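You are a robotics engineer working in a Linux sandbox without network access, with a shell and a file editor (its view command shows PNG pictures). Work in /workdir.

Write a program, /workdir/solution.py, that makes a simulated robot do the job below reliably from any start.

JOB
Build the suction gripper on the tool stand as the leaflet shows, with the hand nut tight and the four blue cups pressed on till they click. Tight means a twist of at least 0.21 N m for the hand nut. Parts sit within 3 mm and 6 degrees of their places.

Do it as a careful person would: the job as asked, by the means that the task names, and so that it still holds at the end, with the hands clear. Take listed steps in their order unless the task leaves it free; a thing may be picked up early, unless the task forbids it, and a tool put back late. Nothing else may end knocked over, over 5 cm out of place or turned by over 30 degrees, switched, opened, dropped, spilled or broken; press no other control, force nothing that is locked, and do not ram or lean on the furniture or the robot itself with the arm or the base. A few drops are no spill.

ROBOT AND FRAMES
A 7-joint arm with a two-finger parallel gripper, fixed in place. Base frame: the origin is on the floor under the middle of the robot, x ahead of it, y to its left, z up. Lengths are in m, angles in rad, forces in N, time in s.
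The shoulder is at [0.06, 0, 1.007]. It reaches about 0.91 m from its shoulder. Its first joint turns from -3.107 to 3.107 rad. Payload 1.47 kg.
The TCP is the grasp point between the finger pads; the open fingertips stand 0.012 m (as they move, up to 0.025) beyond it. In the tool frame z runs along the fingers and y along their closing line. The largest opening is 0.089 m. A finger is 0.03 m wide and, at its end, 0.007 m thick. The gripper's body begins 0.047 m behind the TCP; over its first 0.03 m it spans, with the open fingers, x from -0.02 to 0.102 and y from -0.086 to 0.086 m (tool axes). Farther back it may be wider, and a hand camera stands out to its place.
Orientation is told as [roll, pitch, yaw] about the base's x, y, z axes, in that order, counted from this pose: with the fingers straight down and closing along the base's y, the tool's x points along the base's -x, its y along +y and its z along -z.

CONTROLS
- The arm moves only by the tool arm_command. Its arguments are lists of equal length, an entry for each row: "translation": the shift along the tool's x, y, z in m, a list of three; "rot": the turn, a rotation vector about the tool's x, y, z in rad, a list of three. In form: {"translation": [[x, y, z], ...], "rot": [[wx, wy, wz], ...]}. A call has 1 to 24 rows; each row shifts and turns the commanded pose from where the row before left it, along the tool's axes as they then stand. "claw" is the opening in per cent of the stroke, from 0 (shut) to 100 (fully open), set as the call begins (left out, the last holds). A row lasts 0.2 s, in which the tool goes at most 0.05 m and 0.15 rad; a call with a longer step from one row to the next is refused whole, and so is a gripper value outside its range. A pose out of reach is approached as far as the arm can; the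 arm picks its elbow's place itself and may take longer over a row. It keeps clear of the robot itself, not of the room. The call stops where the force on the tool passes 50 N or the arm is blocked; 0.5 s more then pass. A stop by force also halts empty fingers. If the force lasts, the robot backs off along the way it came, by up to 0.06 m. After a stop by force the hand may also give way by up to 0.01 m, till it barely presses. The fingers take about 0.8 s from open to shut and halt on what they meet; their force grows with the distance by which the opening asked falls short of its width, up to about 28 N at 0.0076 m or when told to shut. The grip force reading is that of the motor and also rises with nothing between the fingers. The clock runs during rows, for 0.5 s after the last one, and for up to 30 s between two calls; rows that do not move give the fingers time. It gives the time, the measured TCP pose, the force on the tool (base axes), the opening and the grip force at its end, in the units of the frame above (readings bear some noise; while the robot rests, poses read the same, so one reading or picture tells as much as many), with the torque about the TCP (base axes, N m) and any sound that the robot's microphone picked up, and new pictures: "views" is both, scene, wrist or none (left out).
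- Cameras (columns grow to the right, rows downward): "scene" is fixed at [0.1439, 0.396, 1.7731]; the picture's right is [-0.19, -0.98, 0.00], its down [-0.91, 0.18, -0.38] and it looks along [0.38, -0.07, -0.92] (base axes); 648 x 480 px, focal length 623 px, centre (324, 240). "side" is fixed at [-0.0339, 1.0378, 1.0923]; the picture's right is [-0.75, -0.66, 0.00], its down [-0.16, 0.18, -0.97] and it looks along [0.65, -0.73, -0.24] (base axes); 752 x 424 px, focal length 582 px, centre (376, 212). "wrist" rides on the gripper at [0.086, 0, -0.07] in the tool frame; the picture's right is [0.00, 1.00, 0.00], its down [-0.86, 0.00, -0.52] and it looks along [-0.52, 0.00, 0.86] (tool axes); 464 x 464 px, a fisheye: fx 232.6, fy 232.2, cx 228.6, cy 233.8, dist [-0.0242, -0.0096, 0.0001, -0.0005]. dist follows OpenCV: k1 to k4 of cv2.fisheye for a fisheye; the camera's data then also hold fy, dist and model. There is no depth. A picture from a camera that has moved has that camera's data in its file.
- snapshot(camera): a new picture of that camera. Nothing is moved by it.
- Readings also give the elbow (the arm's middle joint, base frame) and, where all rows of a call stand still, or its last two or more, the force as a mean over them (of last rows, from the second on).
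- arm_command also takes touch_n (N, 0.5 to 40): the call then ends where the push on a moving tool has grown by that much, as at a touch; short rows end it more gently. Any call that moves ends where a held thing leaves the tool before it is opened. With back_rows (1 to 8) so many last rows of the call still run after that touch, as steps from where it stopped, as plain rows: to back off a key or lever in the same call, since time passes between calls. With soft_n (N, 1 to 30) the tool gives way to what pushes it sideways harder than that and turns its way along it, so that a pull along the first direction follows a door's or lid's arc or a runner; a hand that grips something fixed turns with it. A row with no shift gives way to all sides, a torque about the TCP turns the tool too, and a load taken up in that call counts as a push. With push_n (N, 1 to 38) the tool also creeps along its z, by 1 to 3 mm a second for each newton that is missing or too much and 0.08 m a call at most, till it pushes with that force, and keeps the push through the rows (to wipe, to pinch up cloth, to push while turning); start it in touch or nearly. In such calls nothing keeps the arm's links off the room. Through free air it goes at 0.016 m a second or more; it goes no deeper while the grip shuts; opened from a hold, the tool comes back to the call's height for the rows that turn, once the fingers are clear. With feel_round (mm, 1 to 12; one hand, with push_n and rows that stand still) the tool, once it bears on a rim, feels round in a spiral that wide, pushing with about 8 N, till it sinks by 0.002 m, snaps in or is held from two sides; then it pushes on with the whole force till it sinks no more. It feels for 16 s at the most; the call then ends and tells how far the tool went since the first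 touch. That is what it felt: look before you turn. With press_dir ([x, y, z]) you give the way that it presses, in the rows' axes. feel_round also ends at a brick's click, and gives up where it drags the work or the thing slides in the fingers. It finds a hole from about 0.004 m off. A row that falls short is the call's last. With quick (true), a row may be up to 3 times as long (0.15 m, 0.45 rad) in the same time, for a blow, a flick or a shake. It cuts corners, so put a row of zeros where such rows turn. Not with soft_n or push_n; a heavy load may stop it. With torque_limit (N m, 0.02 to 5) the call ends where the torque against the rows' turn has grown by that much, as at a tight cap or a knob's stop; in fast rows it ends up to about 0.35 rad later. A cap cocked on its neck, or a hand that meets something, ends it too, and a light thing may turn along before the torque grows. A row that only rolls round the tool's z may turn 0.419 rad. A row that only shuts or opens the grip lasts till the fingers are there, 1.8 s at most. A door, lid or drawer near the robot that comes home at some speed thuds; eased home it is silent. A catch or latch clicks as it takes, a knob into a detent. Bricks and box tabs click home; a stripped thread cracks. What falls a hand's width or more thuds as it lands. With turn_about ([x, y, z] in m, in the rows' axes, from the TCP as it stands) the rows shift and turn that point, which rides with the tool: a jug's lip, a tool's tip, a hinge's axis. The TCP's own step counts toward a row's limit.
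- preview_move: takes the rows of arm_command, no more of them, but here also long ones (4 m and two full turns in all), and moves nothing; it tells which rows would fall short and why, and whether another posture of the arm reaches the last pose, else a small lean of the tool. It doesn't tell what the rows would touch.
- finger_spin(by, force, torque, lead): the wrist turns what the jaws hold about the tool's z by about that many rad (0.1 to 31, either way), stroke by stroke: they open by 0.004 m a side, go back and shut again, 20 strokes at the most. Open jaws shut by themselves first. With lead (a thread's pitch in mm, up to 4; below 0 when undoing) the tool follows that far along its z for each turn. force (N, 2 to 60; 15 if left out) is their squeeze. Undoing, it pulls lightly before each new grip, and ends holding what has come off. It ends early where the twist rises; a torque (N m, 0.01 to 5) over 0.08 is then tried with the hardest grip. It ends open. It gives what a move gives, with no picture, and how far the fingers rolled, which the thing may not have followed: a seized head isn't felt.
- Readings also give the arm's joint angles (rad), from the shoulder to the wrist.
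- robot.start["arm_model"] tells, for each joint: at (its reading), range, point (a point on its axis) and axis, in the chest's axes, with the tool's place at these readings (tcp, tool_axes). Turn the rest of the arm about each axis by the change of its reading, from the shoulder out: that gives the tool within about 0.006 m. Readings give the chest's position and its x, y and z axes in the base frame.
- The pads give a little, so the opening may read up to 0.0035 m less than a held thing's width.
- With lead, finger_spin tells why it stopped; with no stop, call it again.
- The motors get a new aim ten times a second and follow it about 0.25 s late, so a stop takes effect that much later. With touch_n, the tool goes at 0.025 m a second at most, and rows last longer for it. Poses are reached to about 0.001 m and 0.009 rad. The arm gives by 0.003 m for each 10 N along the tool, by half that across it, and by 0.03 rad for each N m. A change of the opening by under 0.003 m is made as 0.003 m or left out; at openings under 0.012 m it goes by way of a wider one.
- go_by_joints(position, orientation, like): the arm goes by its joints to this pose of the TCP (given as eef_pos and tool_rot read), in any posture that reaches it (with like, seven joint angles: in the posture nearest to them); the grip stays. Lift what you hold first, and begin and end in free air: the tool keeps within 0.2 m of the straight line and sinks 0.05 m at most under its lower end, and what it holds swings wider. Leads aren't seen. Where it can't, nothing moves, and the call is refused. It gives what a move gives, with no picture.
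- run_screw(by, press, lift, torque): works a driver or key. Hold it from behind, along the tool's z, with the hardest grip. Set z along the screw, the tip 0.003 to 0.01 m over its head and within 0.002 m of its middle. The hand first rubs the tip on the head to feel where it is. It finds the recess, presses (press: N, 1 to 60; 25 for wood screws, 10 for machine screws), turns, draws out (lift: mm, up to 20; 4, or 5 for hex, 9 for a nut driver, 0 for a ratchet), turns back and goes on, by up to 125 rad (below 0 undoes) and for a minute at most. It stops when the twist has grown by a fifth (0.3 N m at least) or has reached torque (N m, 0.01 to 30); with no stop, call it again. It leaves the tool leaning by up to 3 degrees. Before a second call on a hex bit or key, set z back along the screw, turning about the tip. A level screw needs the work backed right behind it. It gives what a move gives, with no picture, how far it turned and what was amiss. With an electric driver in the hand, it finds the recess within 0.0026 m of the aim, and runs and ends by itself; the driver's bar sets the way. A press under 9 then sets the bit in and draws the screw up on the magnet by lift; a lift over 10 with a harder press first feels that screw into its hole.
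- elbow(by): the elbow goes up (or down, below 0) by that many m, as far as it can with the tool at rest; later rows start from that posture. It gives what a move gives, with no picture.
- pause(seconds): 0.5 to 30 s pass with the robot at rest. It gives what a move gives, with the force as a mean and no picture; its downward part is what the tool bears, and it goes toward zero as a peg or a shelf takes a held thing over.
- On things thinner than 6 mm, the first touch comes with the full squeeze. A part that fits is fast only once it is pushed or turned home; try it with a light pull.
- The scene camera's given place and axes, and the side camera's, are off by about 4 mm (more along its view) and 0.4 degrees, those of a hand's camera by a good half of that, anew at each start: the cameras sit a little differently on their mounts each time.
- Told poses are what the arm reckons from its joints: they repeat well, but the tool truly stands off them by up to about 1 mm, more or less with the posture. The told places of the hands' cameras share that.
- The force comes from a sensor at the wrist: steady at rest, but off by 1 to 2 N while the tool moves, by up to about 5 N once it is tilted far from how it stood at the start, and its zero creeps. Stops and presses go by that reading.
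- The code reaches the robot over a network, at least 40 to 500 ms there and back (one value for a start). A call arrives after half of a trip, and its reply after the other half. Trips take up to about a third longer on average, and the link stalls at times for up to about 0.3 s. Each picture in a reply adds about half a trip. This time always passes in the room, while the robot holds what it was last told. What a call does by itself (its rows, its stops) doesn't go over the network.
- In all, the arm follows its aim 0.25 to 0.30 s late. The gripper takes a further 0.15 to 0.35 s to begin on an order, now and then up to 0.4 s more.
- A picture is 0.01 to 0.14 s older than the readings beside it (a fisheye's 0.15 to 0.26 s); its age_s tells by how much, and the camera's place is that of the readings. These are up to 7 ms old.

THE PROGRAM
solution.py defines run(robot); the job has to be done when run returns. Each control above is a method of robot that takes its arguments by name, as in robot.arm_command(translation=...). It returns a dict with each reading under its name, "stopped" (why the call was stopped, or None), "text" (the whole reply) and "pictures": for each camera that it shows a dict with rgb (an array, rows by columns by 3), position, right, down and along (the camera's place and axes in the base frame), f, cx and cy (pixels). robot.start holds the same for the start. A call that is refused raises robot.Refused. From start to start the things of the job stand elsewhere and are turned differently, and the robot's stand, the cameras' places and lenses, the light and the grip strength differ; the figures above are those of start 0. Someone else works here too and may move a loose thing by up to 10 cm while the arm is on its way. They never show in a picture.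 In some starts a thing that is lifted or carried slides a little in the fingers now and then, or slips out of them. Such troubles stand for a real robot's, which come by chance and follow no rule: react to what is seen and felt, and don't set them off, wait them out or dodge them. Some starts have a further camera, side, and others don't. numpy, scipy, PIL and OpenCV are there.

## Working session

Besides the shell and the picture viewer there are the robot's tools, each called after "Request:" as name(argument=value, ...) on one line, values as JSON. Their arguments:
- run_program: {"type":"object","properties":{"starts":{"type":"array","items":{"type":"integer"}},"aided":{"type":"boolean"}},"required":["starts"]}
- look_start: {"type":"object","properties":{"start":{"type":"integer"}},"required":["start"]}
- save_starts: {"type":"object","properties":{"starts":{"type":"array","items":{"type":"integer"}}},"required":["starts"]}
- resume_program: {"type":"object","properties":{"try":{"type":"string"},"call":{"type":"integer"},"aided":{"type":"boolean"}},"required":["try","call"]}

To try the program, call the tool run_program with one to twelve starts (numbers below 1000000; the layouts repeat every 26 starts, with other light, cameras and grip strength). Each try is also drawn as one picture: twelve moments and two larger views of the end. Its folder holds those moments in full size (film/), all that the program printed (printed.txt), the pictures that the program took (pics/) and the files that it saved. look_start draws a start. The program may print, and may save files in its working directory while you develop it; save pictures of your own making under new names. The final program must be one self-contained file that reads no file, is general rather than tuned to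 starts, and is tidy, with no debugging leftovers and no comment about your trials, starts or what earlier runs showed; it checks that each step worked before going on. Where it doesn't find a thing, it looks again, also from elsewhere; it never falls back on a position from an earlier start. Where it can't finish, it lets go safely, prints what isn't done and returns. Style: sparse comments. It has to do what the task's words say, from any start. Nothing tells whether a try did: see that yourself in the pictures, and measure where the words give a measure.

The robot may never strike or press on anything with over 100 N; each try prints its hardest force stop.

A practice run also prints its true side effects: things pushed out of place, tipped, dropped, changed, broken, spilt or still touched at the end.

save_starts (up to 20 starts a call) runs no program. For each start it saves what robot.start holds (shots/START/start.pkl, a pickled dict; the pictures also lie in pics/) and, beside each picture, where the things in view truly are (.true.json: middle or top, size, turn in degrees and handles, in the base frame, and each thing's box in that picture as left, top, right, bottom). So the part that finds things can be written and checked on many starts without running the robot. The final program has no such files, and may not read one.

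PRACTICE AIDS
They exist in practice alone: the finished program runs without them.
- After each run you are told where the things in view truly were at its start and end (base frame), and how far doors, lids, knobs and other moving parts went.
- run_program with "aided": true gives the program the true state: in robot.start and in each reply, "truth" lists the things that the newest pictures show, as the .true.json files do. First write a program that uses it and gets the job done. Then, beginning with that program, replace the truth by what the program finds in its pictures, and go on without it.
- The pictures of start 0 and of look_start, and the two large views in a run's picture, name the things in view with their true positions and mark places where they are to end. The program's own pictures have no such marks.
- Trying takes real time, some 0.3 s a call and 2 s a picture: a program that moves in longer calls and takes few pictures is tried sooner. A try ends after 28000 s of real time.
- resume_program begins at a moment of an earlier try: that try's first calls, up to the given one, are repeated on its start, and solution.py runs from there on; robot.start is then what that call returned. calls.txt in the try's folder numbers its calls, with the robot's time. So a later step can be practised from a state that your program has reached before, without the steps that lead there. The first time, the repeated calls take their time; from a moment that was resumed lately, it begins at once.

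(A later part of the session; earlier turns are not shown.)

```bash
cd /workdir && sed -n '/^\[97\] recover/,/^\[363\] mount/p' runs/034_start320/log.txt | grep "^\[\|LEFT\|HITCH\|spot.*'\|plan stem" | grep -v "step\|inspect\|set_down" | cut -c1-170
```

```text
[97] recover t=185.9
[103] overview  t=193.9
  spot stem ['0.42 [671.9 163.9  11. ] y-84.0 a[-6.  56.7]']
[121] examine stem [671.9 163.9  11. ] y-84.0 a[-6.  56.7] t=230.0
  spot stem ['0.59 [670.4 163.9  11. ] y-84.0 a[-6.  56.7]']
[125] move_aside stem [671.3 164.   12.4] y-74.8 a[-7.2 56.3] t=236.1
  plan stem 0.1s None
  plan stem 0.1s None
  plan stem 0.1s None
[125] grasp  t=236.1
  plan stem 0.6s cost 0.75 swivel 0.00 tilt 0.00 -> [640.5 199.5  40.6] swivel 0.00 lean 0.00
[142] examine stem [695.5 236.7   0. ] y0.0 a[-0. -0.] t=277.4
  plan stem 0.7s cost 0.75 swivel -0.00 tilt 0.00 -> [640.5 199.5  40.6] swivel 0.00 lean 0.00
[146] grasp  t=283.2
[160] mount  t=301.8
[182] examine stem [556.1  54.4   5. ] y0.0 a[0. 0.] t=335.1
  LEFT stem [457.1 271.6  13.6] y-8.5 a[-35.8  44.1] | err [6.8 4.1 1.6] tilt 96
  spot stem ['0.67 [442.4 274.1   0. ] y0.0 a[0. 0.]']
  plan stem 0.7s cost 0.75 swivel -0.00 tilt 0.00 -> [591.  149.6  40.6] swivel 0.00 lean 0.00
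[186] grasp  t=340.1
  LEFT stem [442.4 274.1   0. ] y0.0 a[0. 0.] | err [ 10.4 -15.9  21.3] tilt 96
HITCH a part has been moved
[192] recover t=348.7
  spot stem ['0.65 [447.5 265.4  11. ] y-60.0 a[-28.5  49.3]']
[200] examine stem [555.   54.3   5. ] y0.1 a[-0. -0.] t=361.5
  plan stem 0.8s cost 0.76 swivel 0.40 tilt -0.00 -> [590.4 249.8  40.6] swivel 0.00 lean 0.00
[204] grasp  t=366.5
[214] mount  t=380.4
[228] examine stem [755.9 156.6   0. ] y0.0 a[0. 0.] t=405.0
  plan stem 0.4s cost 0.96 swivel 0.60 tilt 0.10 -> [540.9 200.2  40.6] swivel 0.40 lean 0.00
[232] grasp  t=411.7
[241] mount  t=424.2
HITCH the part left the fingers
[243] recover t=428.8
  spot stem ['0.65 [724.5 159.   11. ] y168.0 a[ 55.7 -11.8]']
[250] examine stem [724.5 159.   11. ] y168.0 a[ 55.7 -11.8] t=439.3
  spot stem ['0.70 [722.7 159.4  11. ] y168.0 a[ 55.7 -11.8]']
[254] move_aside stem [723.3 160.9  12.4] y148.8 a[ 54.9 -15.2] t=445.4
  plan stem 0.0s None
  plan stem 0.0s None
  plan stem 0.0s cost 1.50 swivel -0.49 tilt 0.30 -> [433.8 417.    0. ] swivel 1.80 lean -1.68
[254] grasp  t=445.4
[281] examine stem [447.5 265.4  11. ] y-60.0 a[-28.5  49.3] t=496.6
  spot stem ['0.74 [447.4 265.5  11. ] y-60.0 a[-28.5  49.3]']
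[285] move_aside stem [447.4 266.4  12.1] y-49.2 a[-29.7  48.3] t=501.4
  plan stem 0.0s None
  plan stem 0.0s cost 0.33 swivel -1.69 tilt 0.00 -> [439.2 294.3   0. ] swivel 0.00 lean 1.68
[285] grasp  t=501.4
[306] examine stem [462.1 312.4  11.8] y38.9 a[-45.  -34.9] t=548.4
  spot stem ['0.74 [465.6 314.2  11. ] y36.0 a[-46.1 -33.5]']
[310] move_aside stem [464.5 314.5  12.2] y39.0 a[-45.  -34.8] t=553.3
  plan stem 0.0s cost 4.62 swivel -0.00 tilt 1.08 -> [439.2 294.3   0. ] swivel 0.00 lean 0.00
[310] grasp  t=553.3
  LEFT stem [459.  403.7  19.1] y150.3 a[-50.1  27.1] | err [-0.6  0.5  8.1] tilt 96
HITCH a part has been moved
[316] recover t=563.4
  spot stem ['0.61 [460.5 405.4  11. ] y-24.0 a[-52.1  23.2]']
[324] examine stem [463.9 313.8  12.2] y38.9 a[-45.1 -34.7] t=576.8
  spot stem ['0.74 [465.7 314.3  11. ] y36.0 a[-46.1 -33.5]']
[328] move_aside stem [464.3 314.4  11.7] y37.3 a[-45.1 -34.7] t=582.7
  plan stem 0.0s cost 8.62 swivel -0.01 tilt 1.08 -> [439.2 294.3   0. ] swivel 0.00 lean 0.00
[328] grasp  t=582.7
[349] examine stem [438.8 294.7   1.4] y-142.0 a[-0.2 -0.3] t=618.3
  plan stem 0.3s cost 0.75 swivel -0.00 tilt 0.00 -> [540.7 200.2  40.6] swivel 0.00 lean 0.00
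[353] grasp  t=623.1
[363] mount  t=635.7
```

```bash
cd /workdir && ls && wc -l src/*.py && cat mk.sh && grep -n "withstands_pull" -r src
```

```text
a.png
lg.sh
mk.sh
mkr.sh
mkx.sh
old
ov.sh
pics
runs
shots
solution.py
src
start0
tmp
   81 src/a_geom.py
  228 src/b_shapes.py
  416 src/c_vision.py
  156 src/d_arm.py
   87 src/dbg.py
  202 src/e_plan.py
  255 src/f_bench.py
  450 src/g_job.py
 1875 total
#!/bin/sh
cd /workdir; if [ "$1" = final ]; then cat src/[a-y]_*.py > solution.py; else cat src/[a-y]_*.py src/dbg.py $1 > solution.py; fi
python -c "compile(open('solution.py').read(),'s','exec')"
src/g_job.py:198:            if not (self.withstands_pull() or self.click_on()):
src/g_job.py:265:    def withstands_pull(self):
src/g_job.py:288:            if arm.clicked or self.withstands_pull():
```

```bash
cd /workdir && cat src/g_job.py
```

```text
# ---------------------------------------------------------------- the job

# Over the table: what each part has to get past on its way down, and the lowest height at which it can catch.
WAY_IN = {MANIFOLD: (0.077, 0.050), STEM: (0.055, 0.052), RETAINER: (0.099, 0.073), NUT: (0.077, 0.075),
          CUP: (0.099, 0.0955)}
FEELERS = np.array([(0, 0), (0, 0), (1, 0), (0, 1), (-1, 0), (0, -1), (1, 1), (-1, 1), (-1, -1), (1, -1), (2, 0),
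                    (0, 2), (-2, 0), (0, -2)]) * MM
CUP_PUSHES = (8, 11, 14, 17, 20, 23)
GIVE = 1.5  # the side force to which the hand gives way while it pushes
THREAD_PITCH = 1.5
KNOB_HOLD = 0.006 + tip_reach(GRIPS[NUT][0])  # the TCP over the nut's foot, with the fingertips clear of the retainer
TIGHT_TWISTS = (0.34, 0.32, 0.3, 0.28)  # for each new grip, all well over the 0.21 N m asked
MOST_STEPS, MOST_HITCHES = 70, 12


def swivelled(*angles):
    """The headings that are turned by these angles from pointing away from the robot."""
    return lambda place, held: bearing(place) + np.array(angles)


def facing(yaw):
    """The headings at which a held cross comes to lie along that yaw."""
    def headings(place, held):
        return yaw - Pose(R=attitude(0, pitch_in_hand(held)) @ held.R).yaw + QUARTER * np.arange(4)
    return headings


class Job(Bench):
    def __init__(self, robot):
        super().__init__(robot)
        self.tight = False
        self.last_seen = None
        self.lost, self.shunned = {}, []

    # -------- taking and putting

    def note_hold(self):
        """Notes how the part looks in the fingers before it is lifted. A cross is best measured just there."""
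        shape, held = self.load
        self.last_seen = fit_held(self.arm.look(), shape, held, self.solids()) or held
        if isinstance(shape, Cross) and length(self.last_seen.p - held.p) > 0.003:
            self.load.pose = self.last_seen

    def check_hold(self):
        """Allows for any slide of the part in the fingers. Returns the picture that tells."""
        view, (shape, held) = self.arm.look(), self.load
        seen = fit_held(view, shape, self.last_seen, self.solids())
        now = seen * self.last_seen.inv() * held if seen else held
        if length(now.p - held.p) > 0.0012 or length(now.axis - held.axis) > 0.035:
            self.load.pose, self.last_seen = now, seen
        return view

    def sight(self, part):
        """Puts the part's place right by a picture from close by."""
        view = self.arm.look()
        if self.review([view]):
            raise Hitch("a part has been moved")
        pose, share = fit([view], *part, [2, 2, 0.01, 0.01, 0.01, 2], others=self.solids(but=part))
        if share > 0.25:
            part.pose = pose

    def grasp(self, plan):
        arm, part = self.arm, plan.part
        shape, grasp = part.shape, part.pose.inv() * plan.grasp
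        rise = max(0.03, TABLE + 0.072 - fingertips(plan.grasp, plan.opening))
        self.shunned.append(plan.grasp)
        self.travel(plan.grasp.shifted(UP * rise), plan.opening)
        if self.unwind(beyond=1.3):
            self.travel(plan.grasp.shifted(UP * rise), plan.opening)
        self.sight(part)
        arm.settle((part.pose * grasp).shifted(UP * rise))
        if arm.lower(rise - 0.002, 0.008, 6):
            raise Hitch(f"the hand met something on its way to the {shape.name}")
        arm.settle(part.pose * grasp)
        self.sight(part)
        held = arm.hand.inv() * part.pose
        arm.grip(SOFT_HOLD * (shape is CUP))
        if not (arm.gripping and 0.6 * min(plan.width, GRIPS[shape][0]) < arm.width < 1.12 * plan.width):
            raise Hitch(f"the fingers did not close on the {shape.name}")
        self.shunned.pop()
        self.loose.remove(part)
        self.load, self.last_seen = Thing(shape, in_jaws(shape, held) if plan.proper else held), held
        if plan.proper:
            self.note_hold()

    def take(self, plan):
        self.grasp(plan)
        self.arm.shift(UP * 0.015, step=0.005)
        self.arm.shift(UP * 0.02, step=0.02)

    def let_go(self, into):
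        """Opens the fingers and draws the hand up. The part joins that list."""
        shape, held = self.load
        part = Thing(shape, self.arm.hand * held)
        self.load = None
        into.append(part)
        self.arm.open(max(opening_for(shape), self.arm.width + 0.01))
        self.arm.shift(UP * 0.04, step=0.015)
        return part

    def set_down(self, plan):
        arm = self.arm
        self.travel(placing(*self.load, plan.place + UP * 0.03, plan.heading, plan.lean))
        if plan.proper:
            self.check_hold()
        goal = placing(*self.load, plan.place, plan.heading, plan.lean)
        bottom = goal.p[2] + max(TABLE + 0.001 - fingertips(goal, arm.width), -0.003)
        arm.settle(Pose([*goal.p[:2], max(arm.hand.p[2], bottom + 0.02)], goal.R))
        arm.lower(arm.hand.p[2] - bottom - 0.01, 0.003, 4)
        arm.lower(arm.hand.p[2] - bottom, 0.001, 2.5)
        self.let_go(self.loose)

    # -------- clearing the way

    def blocker(self, plan):
        """The loose part that is most in the way of the plan."""
        obstacles = Obstacles([part for part in self.loose if part is not plan.part])
        shape, held = plan.part.shape, plan.grasp.inv() * plan.part.pose
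        hands = plan.grasp, placing(shape, held, plan.place, plan.heading, plan.lean)
        gaps = np.min([obstacles.gaps(hand_shape(plan.opening), hand) for hand in hands], axis=0)
        return obstacles.things[gaps.argmin()]

    def plan_aside(self, part, things):
        """A plan to stand the part on a free spot or, failing that, to lay it there ready to be stood up."""
        obstacles, spots, floor = Obstacles(things, self.shunned), self.free_spots(part), self.floor(part.middle)
        tilts = TILTS if isinstance(part.shape, Round) and part.pose.lean < 0.7 else ALL_TILTS
        plan = plan_move(part, floor, obstacles, spots, swivelled(*SWIVELS), tilts)
        if not plan and part.pose.lean >= 0.7:
            lean = min(part.pose.lean, 1.68)
            plan = (plan_move(part, floor, obstacles, spots, swivelled(0), tilts, lean)
                    or plan_move(part, floor, obstacles, spots, swivelled(-1.8, 1.8), TILTS, -lean))
        return plan or plan_fetch(part, floor, obstacles, spots)

    def move_aside(self, part, depth=0):
        plan = self.plan_aside(part, self.things(but=part))
        if plan:
            self.take(plan)
            self.set_down(plan)
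            return
        plan = self.plan_aside(part, self.fixtures + self.built)
        if not plan or depth > 2:
            raise Hitch(f"there is no way to take the {part.shape.name}")
        other = self.blocker(plan)
        if self.examine(other):
            self.move_aside(other, depth + 1)

    def crowding(self):
        """A loose part that would be hit, or be hard to take, once those before it are built."""
        earlier = []
        for shape in ORDER:
            alike = [Thing(shape, place) for place in self.vacancies(shape)]
            for i, part in enumerate(self.queue(shape)):
                if shape is MANIFOLD or length((part.middle - self.stand.middle)[:2]) > 0.14:
                    continue
                things = self.fixtures + self.built + earlier
                coming = Obstacles(earlier + alike * (i > 0))
                plan = self.plan_mount(part, things + alike * (i > 0), things)
                if not plan or plan.cost > 5 or (coming.gaps(*part, np.arange(0, 0.1, 0.015)) < 0.008).any():
                    return part
            earlier += alike
        return None

    # -------- building

    def queue(self, shape):
        return sorted(of_shape(self.loose, shape), key=lambda part: length(part.middle - self.stand.middle))

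    def plan_mount(self, part, things, later=None):
        shape, places = part.shape, self.vacancies(part.shape)
        if part.pose.lean > 0.01:
            return None
        headings = facing(places[0].yaw) if isinstance(shape, Cross) else swivelled(*SWIVELS)
        tilts = {NUT: TILTS[:1], STEM: TILTS, CUP: TILTS}.get(shape, ALL_TILTS)
        return plan_move(part, self.floor(part.middle), Obstacles(things, self.shunned), [place.p for place in places],
                         headings, tilts, later=Obstacles(later or things))

    def on_its_place(self, part):
        """Whether a part that counts as loose is in fact on its seat or, being the nut, on its thread."""
        play = 0.011 if part.shape is NUT else 0.003
        return part.pose.lean < 0.1 and any(
            length((part.pose.p - place.p)[:2]) < 0.003 and abs(part.pose.p[2] - place.p[2]) < play
            and (isinstance(part.shape, Round) or abs(wrap(part.pose.yaw - place.yaw, QUARTER)) < 0.1)
            for place in self.vacancies(part.shape))

    def finish(self, part):
        """Makes sure of a part that is found on its place."""
        part.pose = Pose(part.pose.p, yawed(part.pose.yaw))
        plan = self.plan_mount(part, self.things(but=part))
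        if part.shape not in (NUT, CUP) or not plan:
            self.loose.remove(part)
            self.built.append(part)
            return
        self.grasp(plan)
        if part.shape is CUP:
            self.arm.grip()
            self.arm.clicked = False
            if not (self.withstands_pull() or self.click_on()):
                raise Hitch("the cup does not click")
        self.inspect(self.screw_down(plan) if part.shape is NUT else self.let_go(self.built))

    def advance(self, shape):
        """Does the next thing that it takes to mount a part of this shape."""
        crowding = self.crowding()
        part = crowding or self.queue(shape)[0]
        if not self.examine(part):
            return
        if part.shape is shape and self.on_its_place(part):
            self.finish(part)
            return
        plan = None if crowding else self.plan_mount(part, self.things(but=part))
        if plan:
            self.take(plan)
            self.mount(plan)
            return
        plan = None if crowding else self.plan_mount(part, self.fixtures + self.built)
        if plan:
            part = self.blocker(plan)
            if not self.examine(part):
                return
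        self.move_aside(part)

    def line_up(self, plan, height):
        """Brings the held part over its place, its foot at that height. Returns the hand's pose with it home."""
        arm, shape = self.arm, self.load.shape
        rise = UP * (TABLE + height - plan.place[2])
        arm.settle(placing(*self.load, plan.place + rise, plan.heading), self.load.pose.p)
        view = self.check_hold()
        group = Group([self.stand] + self.built)
        drift, share = fit([view], group, Pose(), [1.5, 1.5, 0.01, 0.01, 0.01, 0.01], reach=3,
                           others=[(shape, arm.hand * self.load.pose)])
        goal = placing(*self.load, plan.place + drift.p * (share > 0.25), plan.heading)
        if (goal * self.load.pose).lean > 0.07:
            raise Hitch(f"the {shape.name} sits askew in the fingers")
        arm.settle(goal.shifted(rise), self.load.pose.p)
        return goal

    def foot_height(self):
        return (self.arm.hand * self.load.pose).p[2]

    def slide_home(self, plan):
        """Lowers the part onto its seat, feeling round about wherever it catches."""
        arm, (top, catch) = self.arm, WAY_IN[self.load.shape]
        goal = self.line_up(plan, top + 0.01)
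        if self.load.shape is MANIFOLD and not arm.lower(top - catch + 0.004, 0.003, 3):
            goal = self.line_up(plan, catch + 0.006)
        for offset in FEELERS:
            arm.settle(Pose([*(goal.p[:2] + offset), arm.hand.p[2]], goal.R), self.load.pose.p)
            arm.lower(self.foot_height() - plan.place[2] + 0.01, 0.0015, 3)
            if self.foot_height() > plan.place[2] + 0.002:
                self.check_hold()
            if self.foot_height() < TABLE + catch - 0.002:
                if self.foot_height() > plan.place[2] + 0.002:
                    arm.lower(self.foot_height() - plan.place[2], 0.001, 7)
                return
            arm.shift(UP * 0.003, step=0.003)
        raise Hitch(f"the {self.load.shape.name} does not go on")

    def square_up(self):
        """Turns the held retainer, and with it the manifold on its boss, back in line with the stand."""
        askew = wrap(self.places(RETAINER)[0].yaw - self.stand.pose.yaw, QUARTER)
        if abs(askew) > 0.04:
            self.arm.move(self.arm.hand.turned(yawed(-askew), self.stand.pose.p), swing=0.015, touch_n=6)

    def withstands_pull(self):
        """Pulls lightly on the held part and eases off again. Returns whether it stayed where it was."""
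        arm, start = self.arm, self.arm.hand.p[2]
        arm.shift(UP * 0.007, step=0.002, rest=1)
        stayed = arm.hand.p[2] < start + 0.0025
        arm.press(1, soft_n=GIVE)
        return stayed

    def click_on(self):
        """Pushes the held cup ever harder onto its stem. Returns whether it is fast."""
        arm = self.arm
        for attempt in range(4):
            if attempt == 1:
                arm.press(5)
                arm.press(20, feel_round=4)
            if attempt > 1:
                arm.press(5, soft_n=GIVE)
                arm.open(GRIPS[CUP][0] + 0.006)  # a new grip squares a cocked cup
                arm.grip()
            for force in CUP_PUSHES:
                if not arm.clicked:
                    arm.press(force, soft_n=GIVE)
            arm.press(1, soft_n=GIVE)
            if arm.clicked or self.withstands_pull():
                return True
        return False

    def feel_on(self, plan):
        """Sets the part on the tip of its pin and feels round till it sinks on. A cup has to click."""
        arm, shape = self.arm, self.load.shape
        top, catch = WAY_IN[shape]
        for _ in range(3):
            self.line_up(plan, top + 0.012)
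            arm.grip()
            arm.clicked = False
            arm.lower(0.02, 0.0015, 3)
            arm.press(5)
            if shape is NUT or self.foot_height() > TABLE + catch:
                arm.press(8 if shape is NUT else 20, feel_round=4)
            if (arm.clicked or self.foot_height() < TABLE + catch) and (shape is NUT or self.click_on()):
                return
            arm.shift(UP * (TABLE + top + 0.012 - self.foot_height()), step=0.004)
        arm.grip(SOFT_HOLD * (shape is CUP))
        raise Hitch(f"the {shape.name} does not go on")

    def screw_down(self, plan):
        """Spins the nut down the stud. Returns it, as a built part."""
        arm, foot = self.arm, (self.arm.hand * self.load.pose).p
        nut, rolled = Thing(NUT, Pose(plan.place)), 0.0
        self.load, arm.gripping = None, False
        for _ in range(8):
            reply = arm.read(arm.robot.finger_spin(by=9.0, force=15, torque=0.3, lead=THREAD_PITCH))
            if arm.width < 0.005:
                raise Hitch("the nut came off the stud")
            rolled += abs(reply.get("fingers rolled", 0))
            height = max(foot[2] - rolled * THREAD_PITCH * MM / (2 * np.pi), plan.place[2])
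            self.turn_to(Pose([*foot[:2], height + KNOB_HOLD], attitude(plan.heading, 0)))
            if reply["stopped"]:
                break
        self.built.append(nut)
        arm.shift(UP * 0.045, step=0.015)
        return nut

    def turn_to(self, goal):
        arm = self.arm
        arm.go(*(between(arm.hand, goal, share) for share in np.linspace(0.1, 1, 10)), rest=1)
        arm.settle(goal)

    def tighten(self):
        """Twists the seated nut with the hardest grip till the wrist feels it tight."""
        arm, nut = self.arm, of_shape(self.built, NUT)[0]
        centre = self.places(NUT)[0].p + UP * KNOB_HOLD
        goal = Pose(centre, attitude(bearing(centre) + 0.6, 0))
        self.travel(goal.shifted(UP * 0.04), opening_for(NUT) + 0.004)
        pose, share = fit([arm.look()], *nut, [1.5, 1.5, 0.01, 0.01, 0.01, 0.01], others=self.solids(but=nut))
        goal.p[:2] = (pose if share > 0.25 else nut.pose).p[:2]
        arm.settle(goal.shifted(UP * 0.04))
        if arm.lower(0.04, 0.005, 5):
            raise Hitch("the hand met something on its way to the nut")
        for enough in TIGHT_TWISTS:
            arm.settle(goal)
            zero, twists = arm.twist, []
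            arm.grip()
            while arm.gripping and len(twists) < 14 and not self.tight:
                arm.move(arm.hand.turned(yawed(-0.08), arm.hand.p), swing=0.04)
                twists.append(arm.twist - zero)
                self.tight = len(twists) > 2 and np.mean(twists[-3:]) > enough
            arm.open(opening_for(NUT) + 0.004)
            if self.tight:
                break
            self.turn_to(goal)
        arm.shift(UP * 0.045, step=0.015)
        if not self.tight:
            raise Hitch("the nut does not get tight")

    def mount(self, plan):
        shape = self.load.shape
        self.travel(placing(*self.load, [*plan.place[:2], TABLE + WAY_IN[shape][0] + 0.02], plan.heading))
        if shape in (NUT, CUP):
            self.feel_on(plan)
        else:
            self.slide_home(plan)
        if shape is RETAINER:
            self.square_up()
        self.inspect(self.screw_down(plan) if shape is NUT else self.let_go(self.built))

    def put_away(self):
        """Sets the held part on the first free spot that the arm gets to, or else straight down."""
        arm = self.arm
        part = Thing(self.load.shape, arm.hand * self.load.pose)
        lean = 0.0 if abs(pitch_in_hand(self.load.pose)) < 0.65 else QUARTER
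        for place in self.free_spots(part):
            try:
                return self.set_down(Plan(0, part, arm.hand, place, bearing(place), lean))
            except Hitch:
                if not arm.gripping:
                    raise
        arm.lower(fingertips(arm.hand, arm.width) - TABLE, 0.003, 3)
        return self.let_go(self.loose)

    def free_hand(self):
        """Gets the hand up and empty."""
        arm = self.arm
        if not arm.gripping:
            self.load = None
        if not self.load:
            arm.open(max(arm.width + 0.008 * arm.gripping, LOOK_OPENING))
        rise = TABLE + (0.14 if self.load else 0.125) - fingertips(arm.hand, arm.width)
        if rise > 0:
            arm.move(arm.hand.shifted(UP * min(rise, 0.08)), step=0.01)
        if self.load:
            self.put_away()

    def recover(self):
        self.free_hand()
        if self.stand:
            self.unwind()
            self.inspect()

    def step(self):
        """Does the next thing. Returns False once all is done."""
        due = next((shape for shape in ORDER if self.vacancies(shape)), None) if self.stand else None
        if self.stand and due:
            self.unwind()
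        if not self.stand:
            self.get_bearings()
        elif due in (CUP, None) and not self.tight:
            self.tighten()
        elif due is None:
            return False
        elif self.missing() not in ({}, self.lost) or not of_shape(self.loose, due):
            self.search()
            self.lost = self.missing()
            if not of_shape(self.loose, due):
                raise Hitch(f"no {due.name} is to be found")
            self.inspect()
        else:
            self.advance(due)
        return True

    def undone(self):
        left = [f"{count - len(of_shape(self.built, shape))} x {shape.name}" for shape, count in ORDER.items()
                if len(of_shape(self.built, shape)) < count]
        return left + ["tightening the nut"] * (not self.tight)


def run(robot):
    job = Job(robot)
    hitches, pending = 0, False
    for _ in range(MOST_STEPS):
        try:
            if pending:
                job.recover()
            pending = False
            if not job.step():
                break
        except (Hitch, robot.Refused) as hitch:
            print(f"Hitch: {hitch}")
            hitches, pending = hitches + 1, True
            if hitches > MOST_HITCHES:
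                break
    with contextlib.suppress(Hitch, robot.Refused):
        job.free_hand()
    with contextlib.suppress(Hitch, robot.Refused):
        job.rest()
    print("Not done: " + ", ".join(job.undone()) if job.undone() else "The gripper is built.")
```

```bash
cd /workdir && cat src/d_arm.py src/f_bench.py
```

```text
# ---------------------------------------------------------------- the arm

SHOULDER = np.array([0.06, 0.0, 1.007])
FINGERS_DOWN = np.diag([-1.0, 1.0, -1.0])
STROKE = 0.0887
LENS, LENS_PITCH = np.array([0.0855, 0.0, -0.0705]), 0.542


class Hitch(Exception):
    """A step went wrong in a way that a new attempt may mend."""


def bearing(p):
    return np.arctan2(p[1] - SHOULDER[1], p[0] - SHOULDER[0])


def reach(p):
    return length((p - SHOULDER)[:2])


def attitude(heading, tilt):
    """Tool axes with the camera on the side of heading and the fingers leaning that way by tilt."""
    x = flat(heading) * np.cos(tilt) + UP * np.sin(tilt)
    z = flat(heading) * np.sin(tilt) - UP * np.cos(tilt)
    return np.column_stack([x, np.cross(z, x), z])


def heading_of(hand):
    return np.arctan2(hand.R[1, 1], hand.R[0, 1]) + QUARTER


def swivel(hand):
    """How far the hand is turned from heading away from the robot."""
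    return wrap(heading_of(hand) - bearing(hand.p))


def slack(hand):
    """How far the arm is from being stretched, or folded up, at this pose."""
    to_wrist = hand.p - 0.247 * hand.axis - SHOULDER
    along = to_wrist @ hand.axis
    return min(0.6487 - np.hypot(along, length(to_wrist - along * hand.axis) - 0.076), length(to_wrist[:2]) - 0.17)


def between(a, b, share):
    """The pose that share of the way from a to b, turning the way that keeps the wrist within its range."""
    p = a.p + (b.p - a.p) * share
    first, last = [yawed(-heading_of(hand)) @ hand.R for hand in (a, b)]
    heading = bearing(p) + swivel(a) + (swivel(b) - swivel(a)) * share
    return Pose(p, yawed(heading) @ turn(turn_vector(last @ first.T) * share) @ first)


def eyeing(target, distance, heading, tilt):
    """The hand's pose that puts the target on the camera's axis."""
    R = attitude(heading, tilt)
    return Pose(target - R @ (LENS + distance * np.array([-np.sin(LENS_PITCH), 0, np.cos(LENS_PITCH)])), R)


class Arm:
    def __init__(self, robot):
        self.robot = robot
        self.trim, self.tone = np.zeros(8), None
        self.gripping = self.clicked = False
        self.read(robot.start)

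    def read(self, reply):
        self.hand = Pose(reply["eef_pos"], Rotation.from_euler("xyz", reply["tool_rot"]).as_matrix() @ FINGERS_DOWN)
        self.force, self.twist = np.array(reply["contact_force"]), reply["torque"][2]
        self.width, self.joints = reply["width"], reply["joint angles"]
        self.empty = self.width < 0.005 or reply["grip_force"] < 1.2
        self.clicked |= any(sound in str(reply.get("heard")) for sound in ("snap", "click"))
        return reply

    def rows(self, goals, step, swing):
        shifts, turns, at = [], [], self.hand
        for goal in goals:
            spin = turn_vector(at.R.T @ goal.R)
            count = max(1, int(np.ceil(max(length(goal.p - at.p) / step, length(spin) / swing))))
            for i in range(count):
                shifts.append(((goal.p - at.p) / count @ at.R @ turn(spin * i / count)).tolist())
                turns.append((spin / count).tolist())
            at = goal
        return shifts, turns

    def move(self, *goals, step=0.035, swing=0.13, rest=0, opening=None, **options):
        """Goes through the poses. Returns False if the robot ended the move early."""
        shifts, turns = self.rows(goals, step, swing)
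        shifts, turns = shifts + [[0, 0, 0]] * rest, turns + [[0, 0, 0]] * rest
        if opening is not None:
            options["claw"] = float(np.clip(100 * opening / STROKE, 0, 100))
            self.gripping = False
        for i in range(0, len(shifts), 24):
            stopped = self.read(self.robot.arm_command(translation=shifts[i:i + 24], rot=turns[i:i + 24],
                                                       **options))["stopped"]
            if self.gripping and (stopped or self.empty):
                self.read(self.robot.pause(seconds=0.6))
            if self.gripping and (self.empty or "left the tool" in str(stopped)):
                self.gripping = False
                raise Hitch("the part left the fingers")
            if stopped:
                return False
        return True

    def go(self, *goals, **options):
        if not self.move(*goals, **options):
            raise Hitch("the arm was stopped on its way")

    def shift(self, by, **options):
        self.go(self.hand.shifted(by), **options)

    def settle(self, goal, point=np.zeros(3)):
        """Takes out what is left of the way to the goal, best at that point of the tool. The arm goes in whole mm."""
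        free = self.force
        for _ in range(4):
            spin = turn_vector(goal.R @ self.hand.R.T)
            spin *= np.abs(spin).max() > 0.007
            turned = Pose(self.hand.p, turn(spin) @ self.hand.R)
            miss = goal(point) - turned(point)
            if np.abs(miss).max() < 0.6 * MM and not spin.any():
                return
            self.go(turned.shifted(np.round(miss, 3)), step=0.01, swing=0.05, rest=1)
            if length(self.force) > length(free) + 6:
                raise Hitch("something is in the way")
        if length(goal(point) - self.hand(point)) > 0.003:
            raise Hitch("the arm doesn't get there")

    def lower(self, depth, step, touch):
        """Goes straight down till it has gone that far or meets that force. Returns whether it met anything."""
        free, bottom = self.force[2], self.hand.p[2] - depth
        for _ in range(int(np.ceil(depth / (22 * step)))):
            down = self.hand.shifted(-UP * min(22 * step, self.hand.p[2] - bottom))
            if not self.move(down, step=step, touch_n=touch) or self.force[2] - free > touch:
                return True
        return False

    def open(self, opening):
        self.move(rest=1, opening=opening)

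    def press(self, force, **options):
        self.move(rest=5, push_n=force, press_dir=(-UP @ self.hand.R).tolist(), **options)

    def grip(self, opening=0.0):
        self.move(rest=1, opening=opening)
        self.gripping = not self.empty

    def by_joints(self, goal):
        angles = Rotation.from_matrix(goal.R @ FINGERS_DOWN).as_euler("xyz")
        like = [float(bearing(goal.p)), 0.2, 0.0, 1.8, 0.0, 0.8, 0.0]
        self.read(self.robot.go_by_joints(position=goal.p.tolist(), orientation=angles.tolist(), like=like))

    def look(self):
        view = View(self.robot.snapshot(camera="wrist")["pictures"]["wrist"], self.hand, self.width, self.trim,
                    self.tone)
        self.tone = view.tone if self.tone is None else self.tone
        return view


# ---------------------------------------------------------------- knowing the bench

ORDER = {MANIFOLD: 1, STEM: 4, RETAINER: 1, NUT: 1, CUP: 4}
LOOK_OPENING = 0.03
OVERVIEW = [(0.61, 0.8), (0.61, 0.27), (0.61, -0.27), (0.61, -0.8), (0.42, -0.55), (0.42, 0.1), (0.42, 0.75)]


def on_table(distance, angle):
    return SHOULDER * [1, 1, 0] + flat(angle) * distance + UP * TABLE


def of_shape(things, shape):
    return [thing for thing in things if thing.shape is shape]


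class Bench:
    """Keeps track of where everything is, and gets the hand about."""

    def __init__(self, robot):
        self.arm = Arm(robot)
        self.fixtures, self.built, self.loose = [], [], []
        self.stand = self.load = None
        self.overviews = []

    def things(self, but=None):
        return [thing for thing in self.fixtures + self.built + self.loose if thing is not but]

    def solids(self, but=None):
        return [thing for thing in self.things(but) if thing.shape is not LEAFLET]

    def floor(self, p):
        for _, tray in of_shape(self.fixtures, TRAY):
            x, y, _ = tray.local(p)
            if abs(x) < 0.087 and abs(y) < 0.104:
                return TABLE + (0.019 if x > 0.051 else 0.005)
        return TABLE

    def in_the_open(self, p):
        behind = [pose.local(p) for _, pose in of_shape(self.fixtures, LEAFLET)]
        return (0.15 < reach(p) < 0.95 and abs(bearing(p)) < 1.25
                and not any(x > 0.005 and abs(y) < 0.225 for x, y, _ in behind))

    def travel(self, goal, opening=None):
        arm = self.arm
        path = Obstacles(self.things()).route(arm.hand, goal, max(arm.width, opening or 0), self.load)
        arm.go(*path, step=0.016 if self.load else 0.035, rest=1, opening=opening)
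        if length(arm.hand.p - goal.p) > 0.015 or length(turn_vector(arm.hand.R.T @ goal.R)) > 0.1:
            raise Hitch("the arm doesn't get there")

    def rest(self):
        self.travel(self.vantage(on_table(0.58, np.clip(bearing(self.arm.hand.p), -0.6, 0.6)), 0.38))

    def unwind(self, beyond=0.5):
        """Brings the elbow back over the arm if it has wandered aside. Returns whether it had."""
        if abs(self.arm.joints[2]) < beyond:
            return False
        try:
            self.rest()
        except Hitch:
            if self.arm.hand.p[2] < TABLE + 0.2:
                raise
        with contextlib.suppress(self.arm.robot.Refused):
            self.arm.by_joints(self.arm.hand)
        return True

    def vantage(self, point, height, side=0.0):
        """A free pose from which the camera, at that height and that far to the left, sees the point."""
        out = bearing(point)
        tilt = np.clip((reach(point) - 0.3) * 2.2, 0, LENS_PITCH)
        lens = point * [1, 1, 0] + UP * (TABLE + height) + flat(out + QUARTER) * side
        lens += flat(out) * (lens[2] - point[2]) * np.tan(LENS_PITCH - tilt - 0.24)
        obstacles = Obstacles(self.things())
        for _ in range(12):
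            hand = eyeing(lens, 0, out, tilt)
            if slack(hand) > 0.01 and (obstacles.gaps(hand_shape(LOOK_OPENING), hand) > 0.015).all():
                break
            lens += UP * 0.01 + flat(out) * 0.02 * np.sign(0.5 - reach(lens))
        return hand

    def look_from(self, hand):
        self.travel(hand, LOOK_OPENING)
        return self.arm.look()

    def stereo(self, point, height):
        hands = [self.vantage(point, height, side) for side in (-0.085, 0.085)]
        return [self.look_from(hand) for hand in sorted(hands, key=lambda hand: length(hand.p - self.arm.hand.p))]

    def overview(self, turned=0.0):
        return [self.look_from(self.vantage(on_table(distance, angle + turned), 0.38)) for distance, angle in OVERVIEW]

    def get_bearings(self):
        """Finds the fixtures and the parts, and trims the camera on the stand."""
        arm, views = self.arm, []
        arm.by_joints(self.vantage(on_table(*OVERVIEW[0]), 0.38))
        for turned in (0.0, 0.25, -0.25):
            views += self.overview(turned)
            leaflet = find_leaflet(views)
            self.fixtures = [Thing(LEAFLET, leaflet)] if leaflet else []
            stands = spot(views, STAND, self.fixtures, self.floor, self.in_the_open)
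            if stands and leaflet:
                break
        if not stands:
            raise Hitch("the tool stand is not to be seen")
        self.stand = Thing(STAND, stands[0][1])
        self.fixtures.append(self.stand)
        top, out = self.stand.pose.p + UP * 0.04, bearing(self.stand.pose.p)
        close = [self.look_from(eyeing(top, 0.22, out + swing, tilt))
                 for swing, tilt in ((1.3, 0), (0, LENS_PITCH), (-1.3, 0))]
        arm.trim, self.stand.pose = calibrate(close, self.stand.pose)
        for view in views + close:
            view.retrim(arm.trim)
        self.overviews = views
        for _, pose in spot(views, TRAY, self.fixtures, self.floor, self.in_the_open, least=0.55):
            self.fixtures += [Thing(TRAY, pose), Thing(TRAY_FITTINGS, pose)]
        self.recognise(views + close)

    def missing(self):
        present = self.built + self.loose + ([self.load] if self.load else [])
        counts = {shape: count - len(of_shape(present, shape)) for shape, count in ORDER.items()}
        return {shape: count for shape, count in counts.items() if count > 0}

    def recognise(self, views, heights=(0.0,), wanted=None):
        """Adds those of the missing parts that the pictures show."""
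        for shape in (RETAINER, MANIFOLD, STEM, CUP, NUT):
            if shape in self.missing():
                levels = (*heights, POST_TOP) if shape is RETAINER else heights
                for _, pose in spot(views, shape, self.things(), self.floor, wanted or self.in_the_open,
                                    self.missing()[shape], levels):
                    self.loose.append(Thing(shape, pose))
                    on_post = shape is RETAINER and abs(pose.p[2] - TABLE - POST_TOP) < MM
                    if on_post and not of_shape(self.fixtures, POST):
                        self.fixtures.append(Thing(POST, pose.shifted(-UP * POST_TOP)))

    def search(self):
        """Looks all over the table, and on the stand, till every part is found."""
        for turned in (0.0, 0.25, -0.25):
            if not self.missing():
                return
            views = self.overview(turned)
            self.review(views)
            if self.missing():
                views = self.stereo(self.stand.middle, 0.28)
                for level in (0.0, 0.025, 0.05, 0.075, 0.1):
                    self.recognise(views, level + np.arange(0, 0.025, 0.005) * (level > 0),
                                   lambda p: length((p - self.stand.middle)[:2]) < 0.1)

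    def review(self, views):
        """Forgets the loose parts that have left their places and seeks them anew. Returns whether any had."""
        gone = [part for part in self.loose if has_left(views, part, self.things(but=part))]
        self.loose = [part for part in self.loose if part not in gone]
        if len(views) > 1:
            self.recognise(views)
        return bool(gone)

    def measure(self, part, views, levels, hints=()):
        """Fits the part's pose. Returns whether it stands squarely on one of the levels; None if it doesn't show."""
        shape, others, guesses = part.shape, self.solids(but=part), [part.pose, *hints]

        def best_fit(starts, spread, reach):
            fits = [fit(views, shape, start, spread, reach=reach, others=others) for start in starts]
            return max(fits, key=lambda result: result[1], default=(None, 0))

        def squared(guess):
            foot = guess(shape.middle) - shape.middle
            level = min(levels, key=lambda height: abs(height - guess.p[2]))
            return Pose([*foot[:2], level], turn_between(guess.axis, UP) @ guess.R)

        pose, share = best_fit(guesses, [4, 4, 3, 6, 6, 6], 6)
        if part.pose.lean > 0.2 or isinstance(shape, Cross) and share < 0.6:
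            guesses += [pose for _, pose in spot(views, shape, self.things(but=part), self.floor,
                                                 lambda p: length((p - part.middle)[:2]) < 0.03)]
            pose, share = best_fit(guesses, [4, 4, 3, 6, 6, 6], 6)
        if share < 0.25:
            return None
        amiss = max(pose.lean / 0.07, abs(pose.p[2] - squared(pose).p[2]) / 0.0025)
        starts = [squared(guess) for guess in [pose] + guesses * int(amiss > 1) if guess.lean < 0.5]
        square, met = best_fit(starts, [2, 2, 0.01, 0.01, 0.01, 3], 2 if amiss < 1 else 4)
        stands = amiss < 1 or met > share - 0.1 * (amiss < 2.2)
        part.pose = square if stands else pose
        return bool(stands)

    def examine(self, part):
        """Takes a close look at the part and its neighbours. Returns whether it was where it was thought to be."""
        views = self.stereo(part.middle, 0.22 if part.middle[2] < TABLE + 0.04 else 0.28)
        self.review(views)
        for near in list(self.loose):
            if length(near.middle - part.middle) < 0.07 + near.shape.radius + part.shape.radius:
                levels = [self.floor(near.middle), TABLE + POST_TOP, self.places(near.shape)[0].p[2]]
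                if self.measure(near, views, levels) is None and near is part:
                    self.loose.remove(part)
                    self.recognise(views)
        return part in self.loose

    def free_spots(self, part):
        """A few bare places on the table, the roomiest and nearest first."""
        polar = lattice(np.arange(0.4, 0.57, 0.04), np.arange(-0.9, 0.91, 0.06))
        spots = np.array([on_table(*place) for place in polar])
        taken = np.vstack([thing.cloud for thing in self.things(but=part)])[:, :2]
        room = np.array([length(taken - place[:2]).min() for place in spots]) - part.shape.radius
        merit = (np.minimum(room, 0.08) - 0.1 * length(spots - part.middle) - 0.15 * np.abs(polar[:, 0] - 0.48)
                 - 0.1 * (length(spots - self.stand.pose.p) < 0.17))
        for radius, worth in ((0.04, 0.1), (0.12, 0.04)):
            around = spots[:, None] + radius * np.array([flat(a) for a in np.arange(0, 6.2, 0.4)])
            bare = np.max([view.sample(view.pixels(around), view.colours["bare"]) for view in self.overviews], 0)
            merit -= worth * (bare.mean(1) < 0.8)
        return [spots[i] for i in np.argsort(-merit)[:6] if room[i] > 0.025]

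    def places(self, shape):
        """The poses in which parts of this shape belong."""
        stand = self.stand.pose
        manifold = next((pose for _, pose in of_shape(self.built, MANIFOLD)), stand.shifted(UP * SEAT))
        stems = [manifold * Pose(flat(k * QUARTER) * HOLE_CIRCLE + UP * (MANIFOLD.height - SPIGOT)) for k in range(4)]
        if shape is CUP and len(of_shape(self.built, STEM)) == 4:
            stems = [pose for _, pose in of_shape(self.built, STEM)]
        return {MANIFOLD: [stand.shifted(UP * SEAT)], STEM: stems,
                RETAINER: [manifold.shifted(UP * (MANIFOLD.height + COLLAR))],
                NUT: [stand.shifted(UP * (SEAT + MANIFOLD.height + COLLAR + RETAINER.height))],
                CUP: [stem.shifted(UP * (STEM.height - SOCKET)) for stem in stems]}[shape]

    def vacancies(self, shape):
        return [place for place in self.places(shape)
                if all(length(place.p - pose.p) > 0.02 for _, pose in of_shape(self.built, shape))]

    def follow(self, views, things, spread, twists=(0.0,)):
        """Moves the things, as one, to where the pictures show them. They may have turned by any of the twists."""
        others, fits = [other for other in self.solids() if other not in things], []
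        for twist in twists:
            start = Pose().turned(yawed(twist), self.stand.pose.p)
            fits.append(fit(views, Group(things), start, spread, reach=3, others=others))
            if fits[0][1] > 0.6:
                break
        move, share = max(fits, key=lambda result: result[1])
        for thing in things if share > 0.3 else []:
            thing.pose = move * thing.pose

    def inspect(self, newest=None):
        """Measures what is built. A part that is not in its place counts as loose again."""
        views = self.stereo(self.stand.middle, 0.28)
        older = [part for part in self.built if part is not newest]
        self.follow(views, [self.stand] + older, [1, 1, 0.01, 0.01, 0.01, 0.01])
        if older:
            self.follow(views, older, [0.2, 0.2, 0.01, 0.01, 0.01, 2], (0.0, -0.08, 0.08))
        if newest:
            place = min(self.places(newest.shape), key=lambda pose: length(pose.p - newest.pose.p))
            square = self.measure(newest, views, [place.p[2]], [place])
            if not square or length(newest.pose.p - place.p) > 0.003:
                self.built.remove(newest)
                self.loose += [newest] * (square is not None)
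        self.review(views)
        if older and not self.missing():  # a missing part could be hiding them
            for part in of_shape(older, older[-1].shape):
                if has_left(views, part, self.things(but=part)):
                    self.built.remove(part)
```

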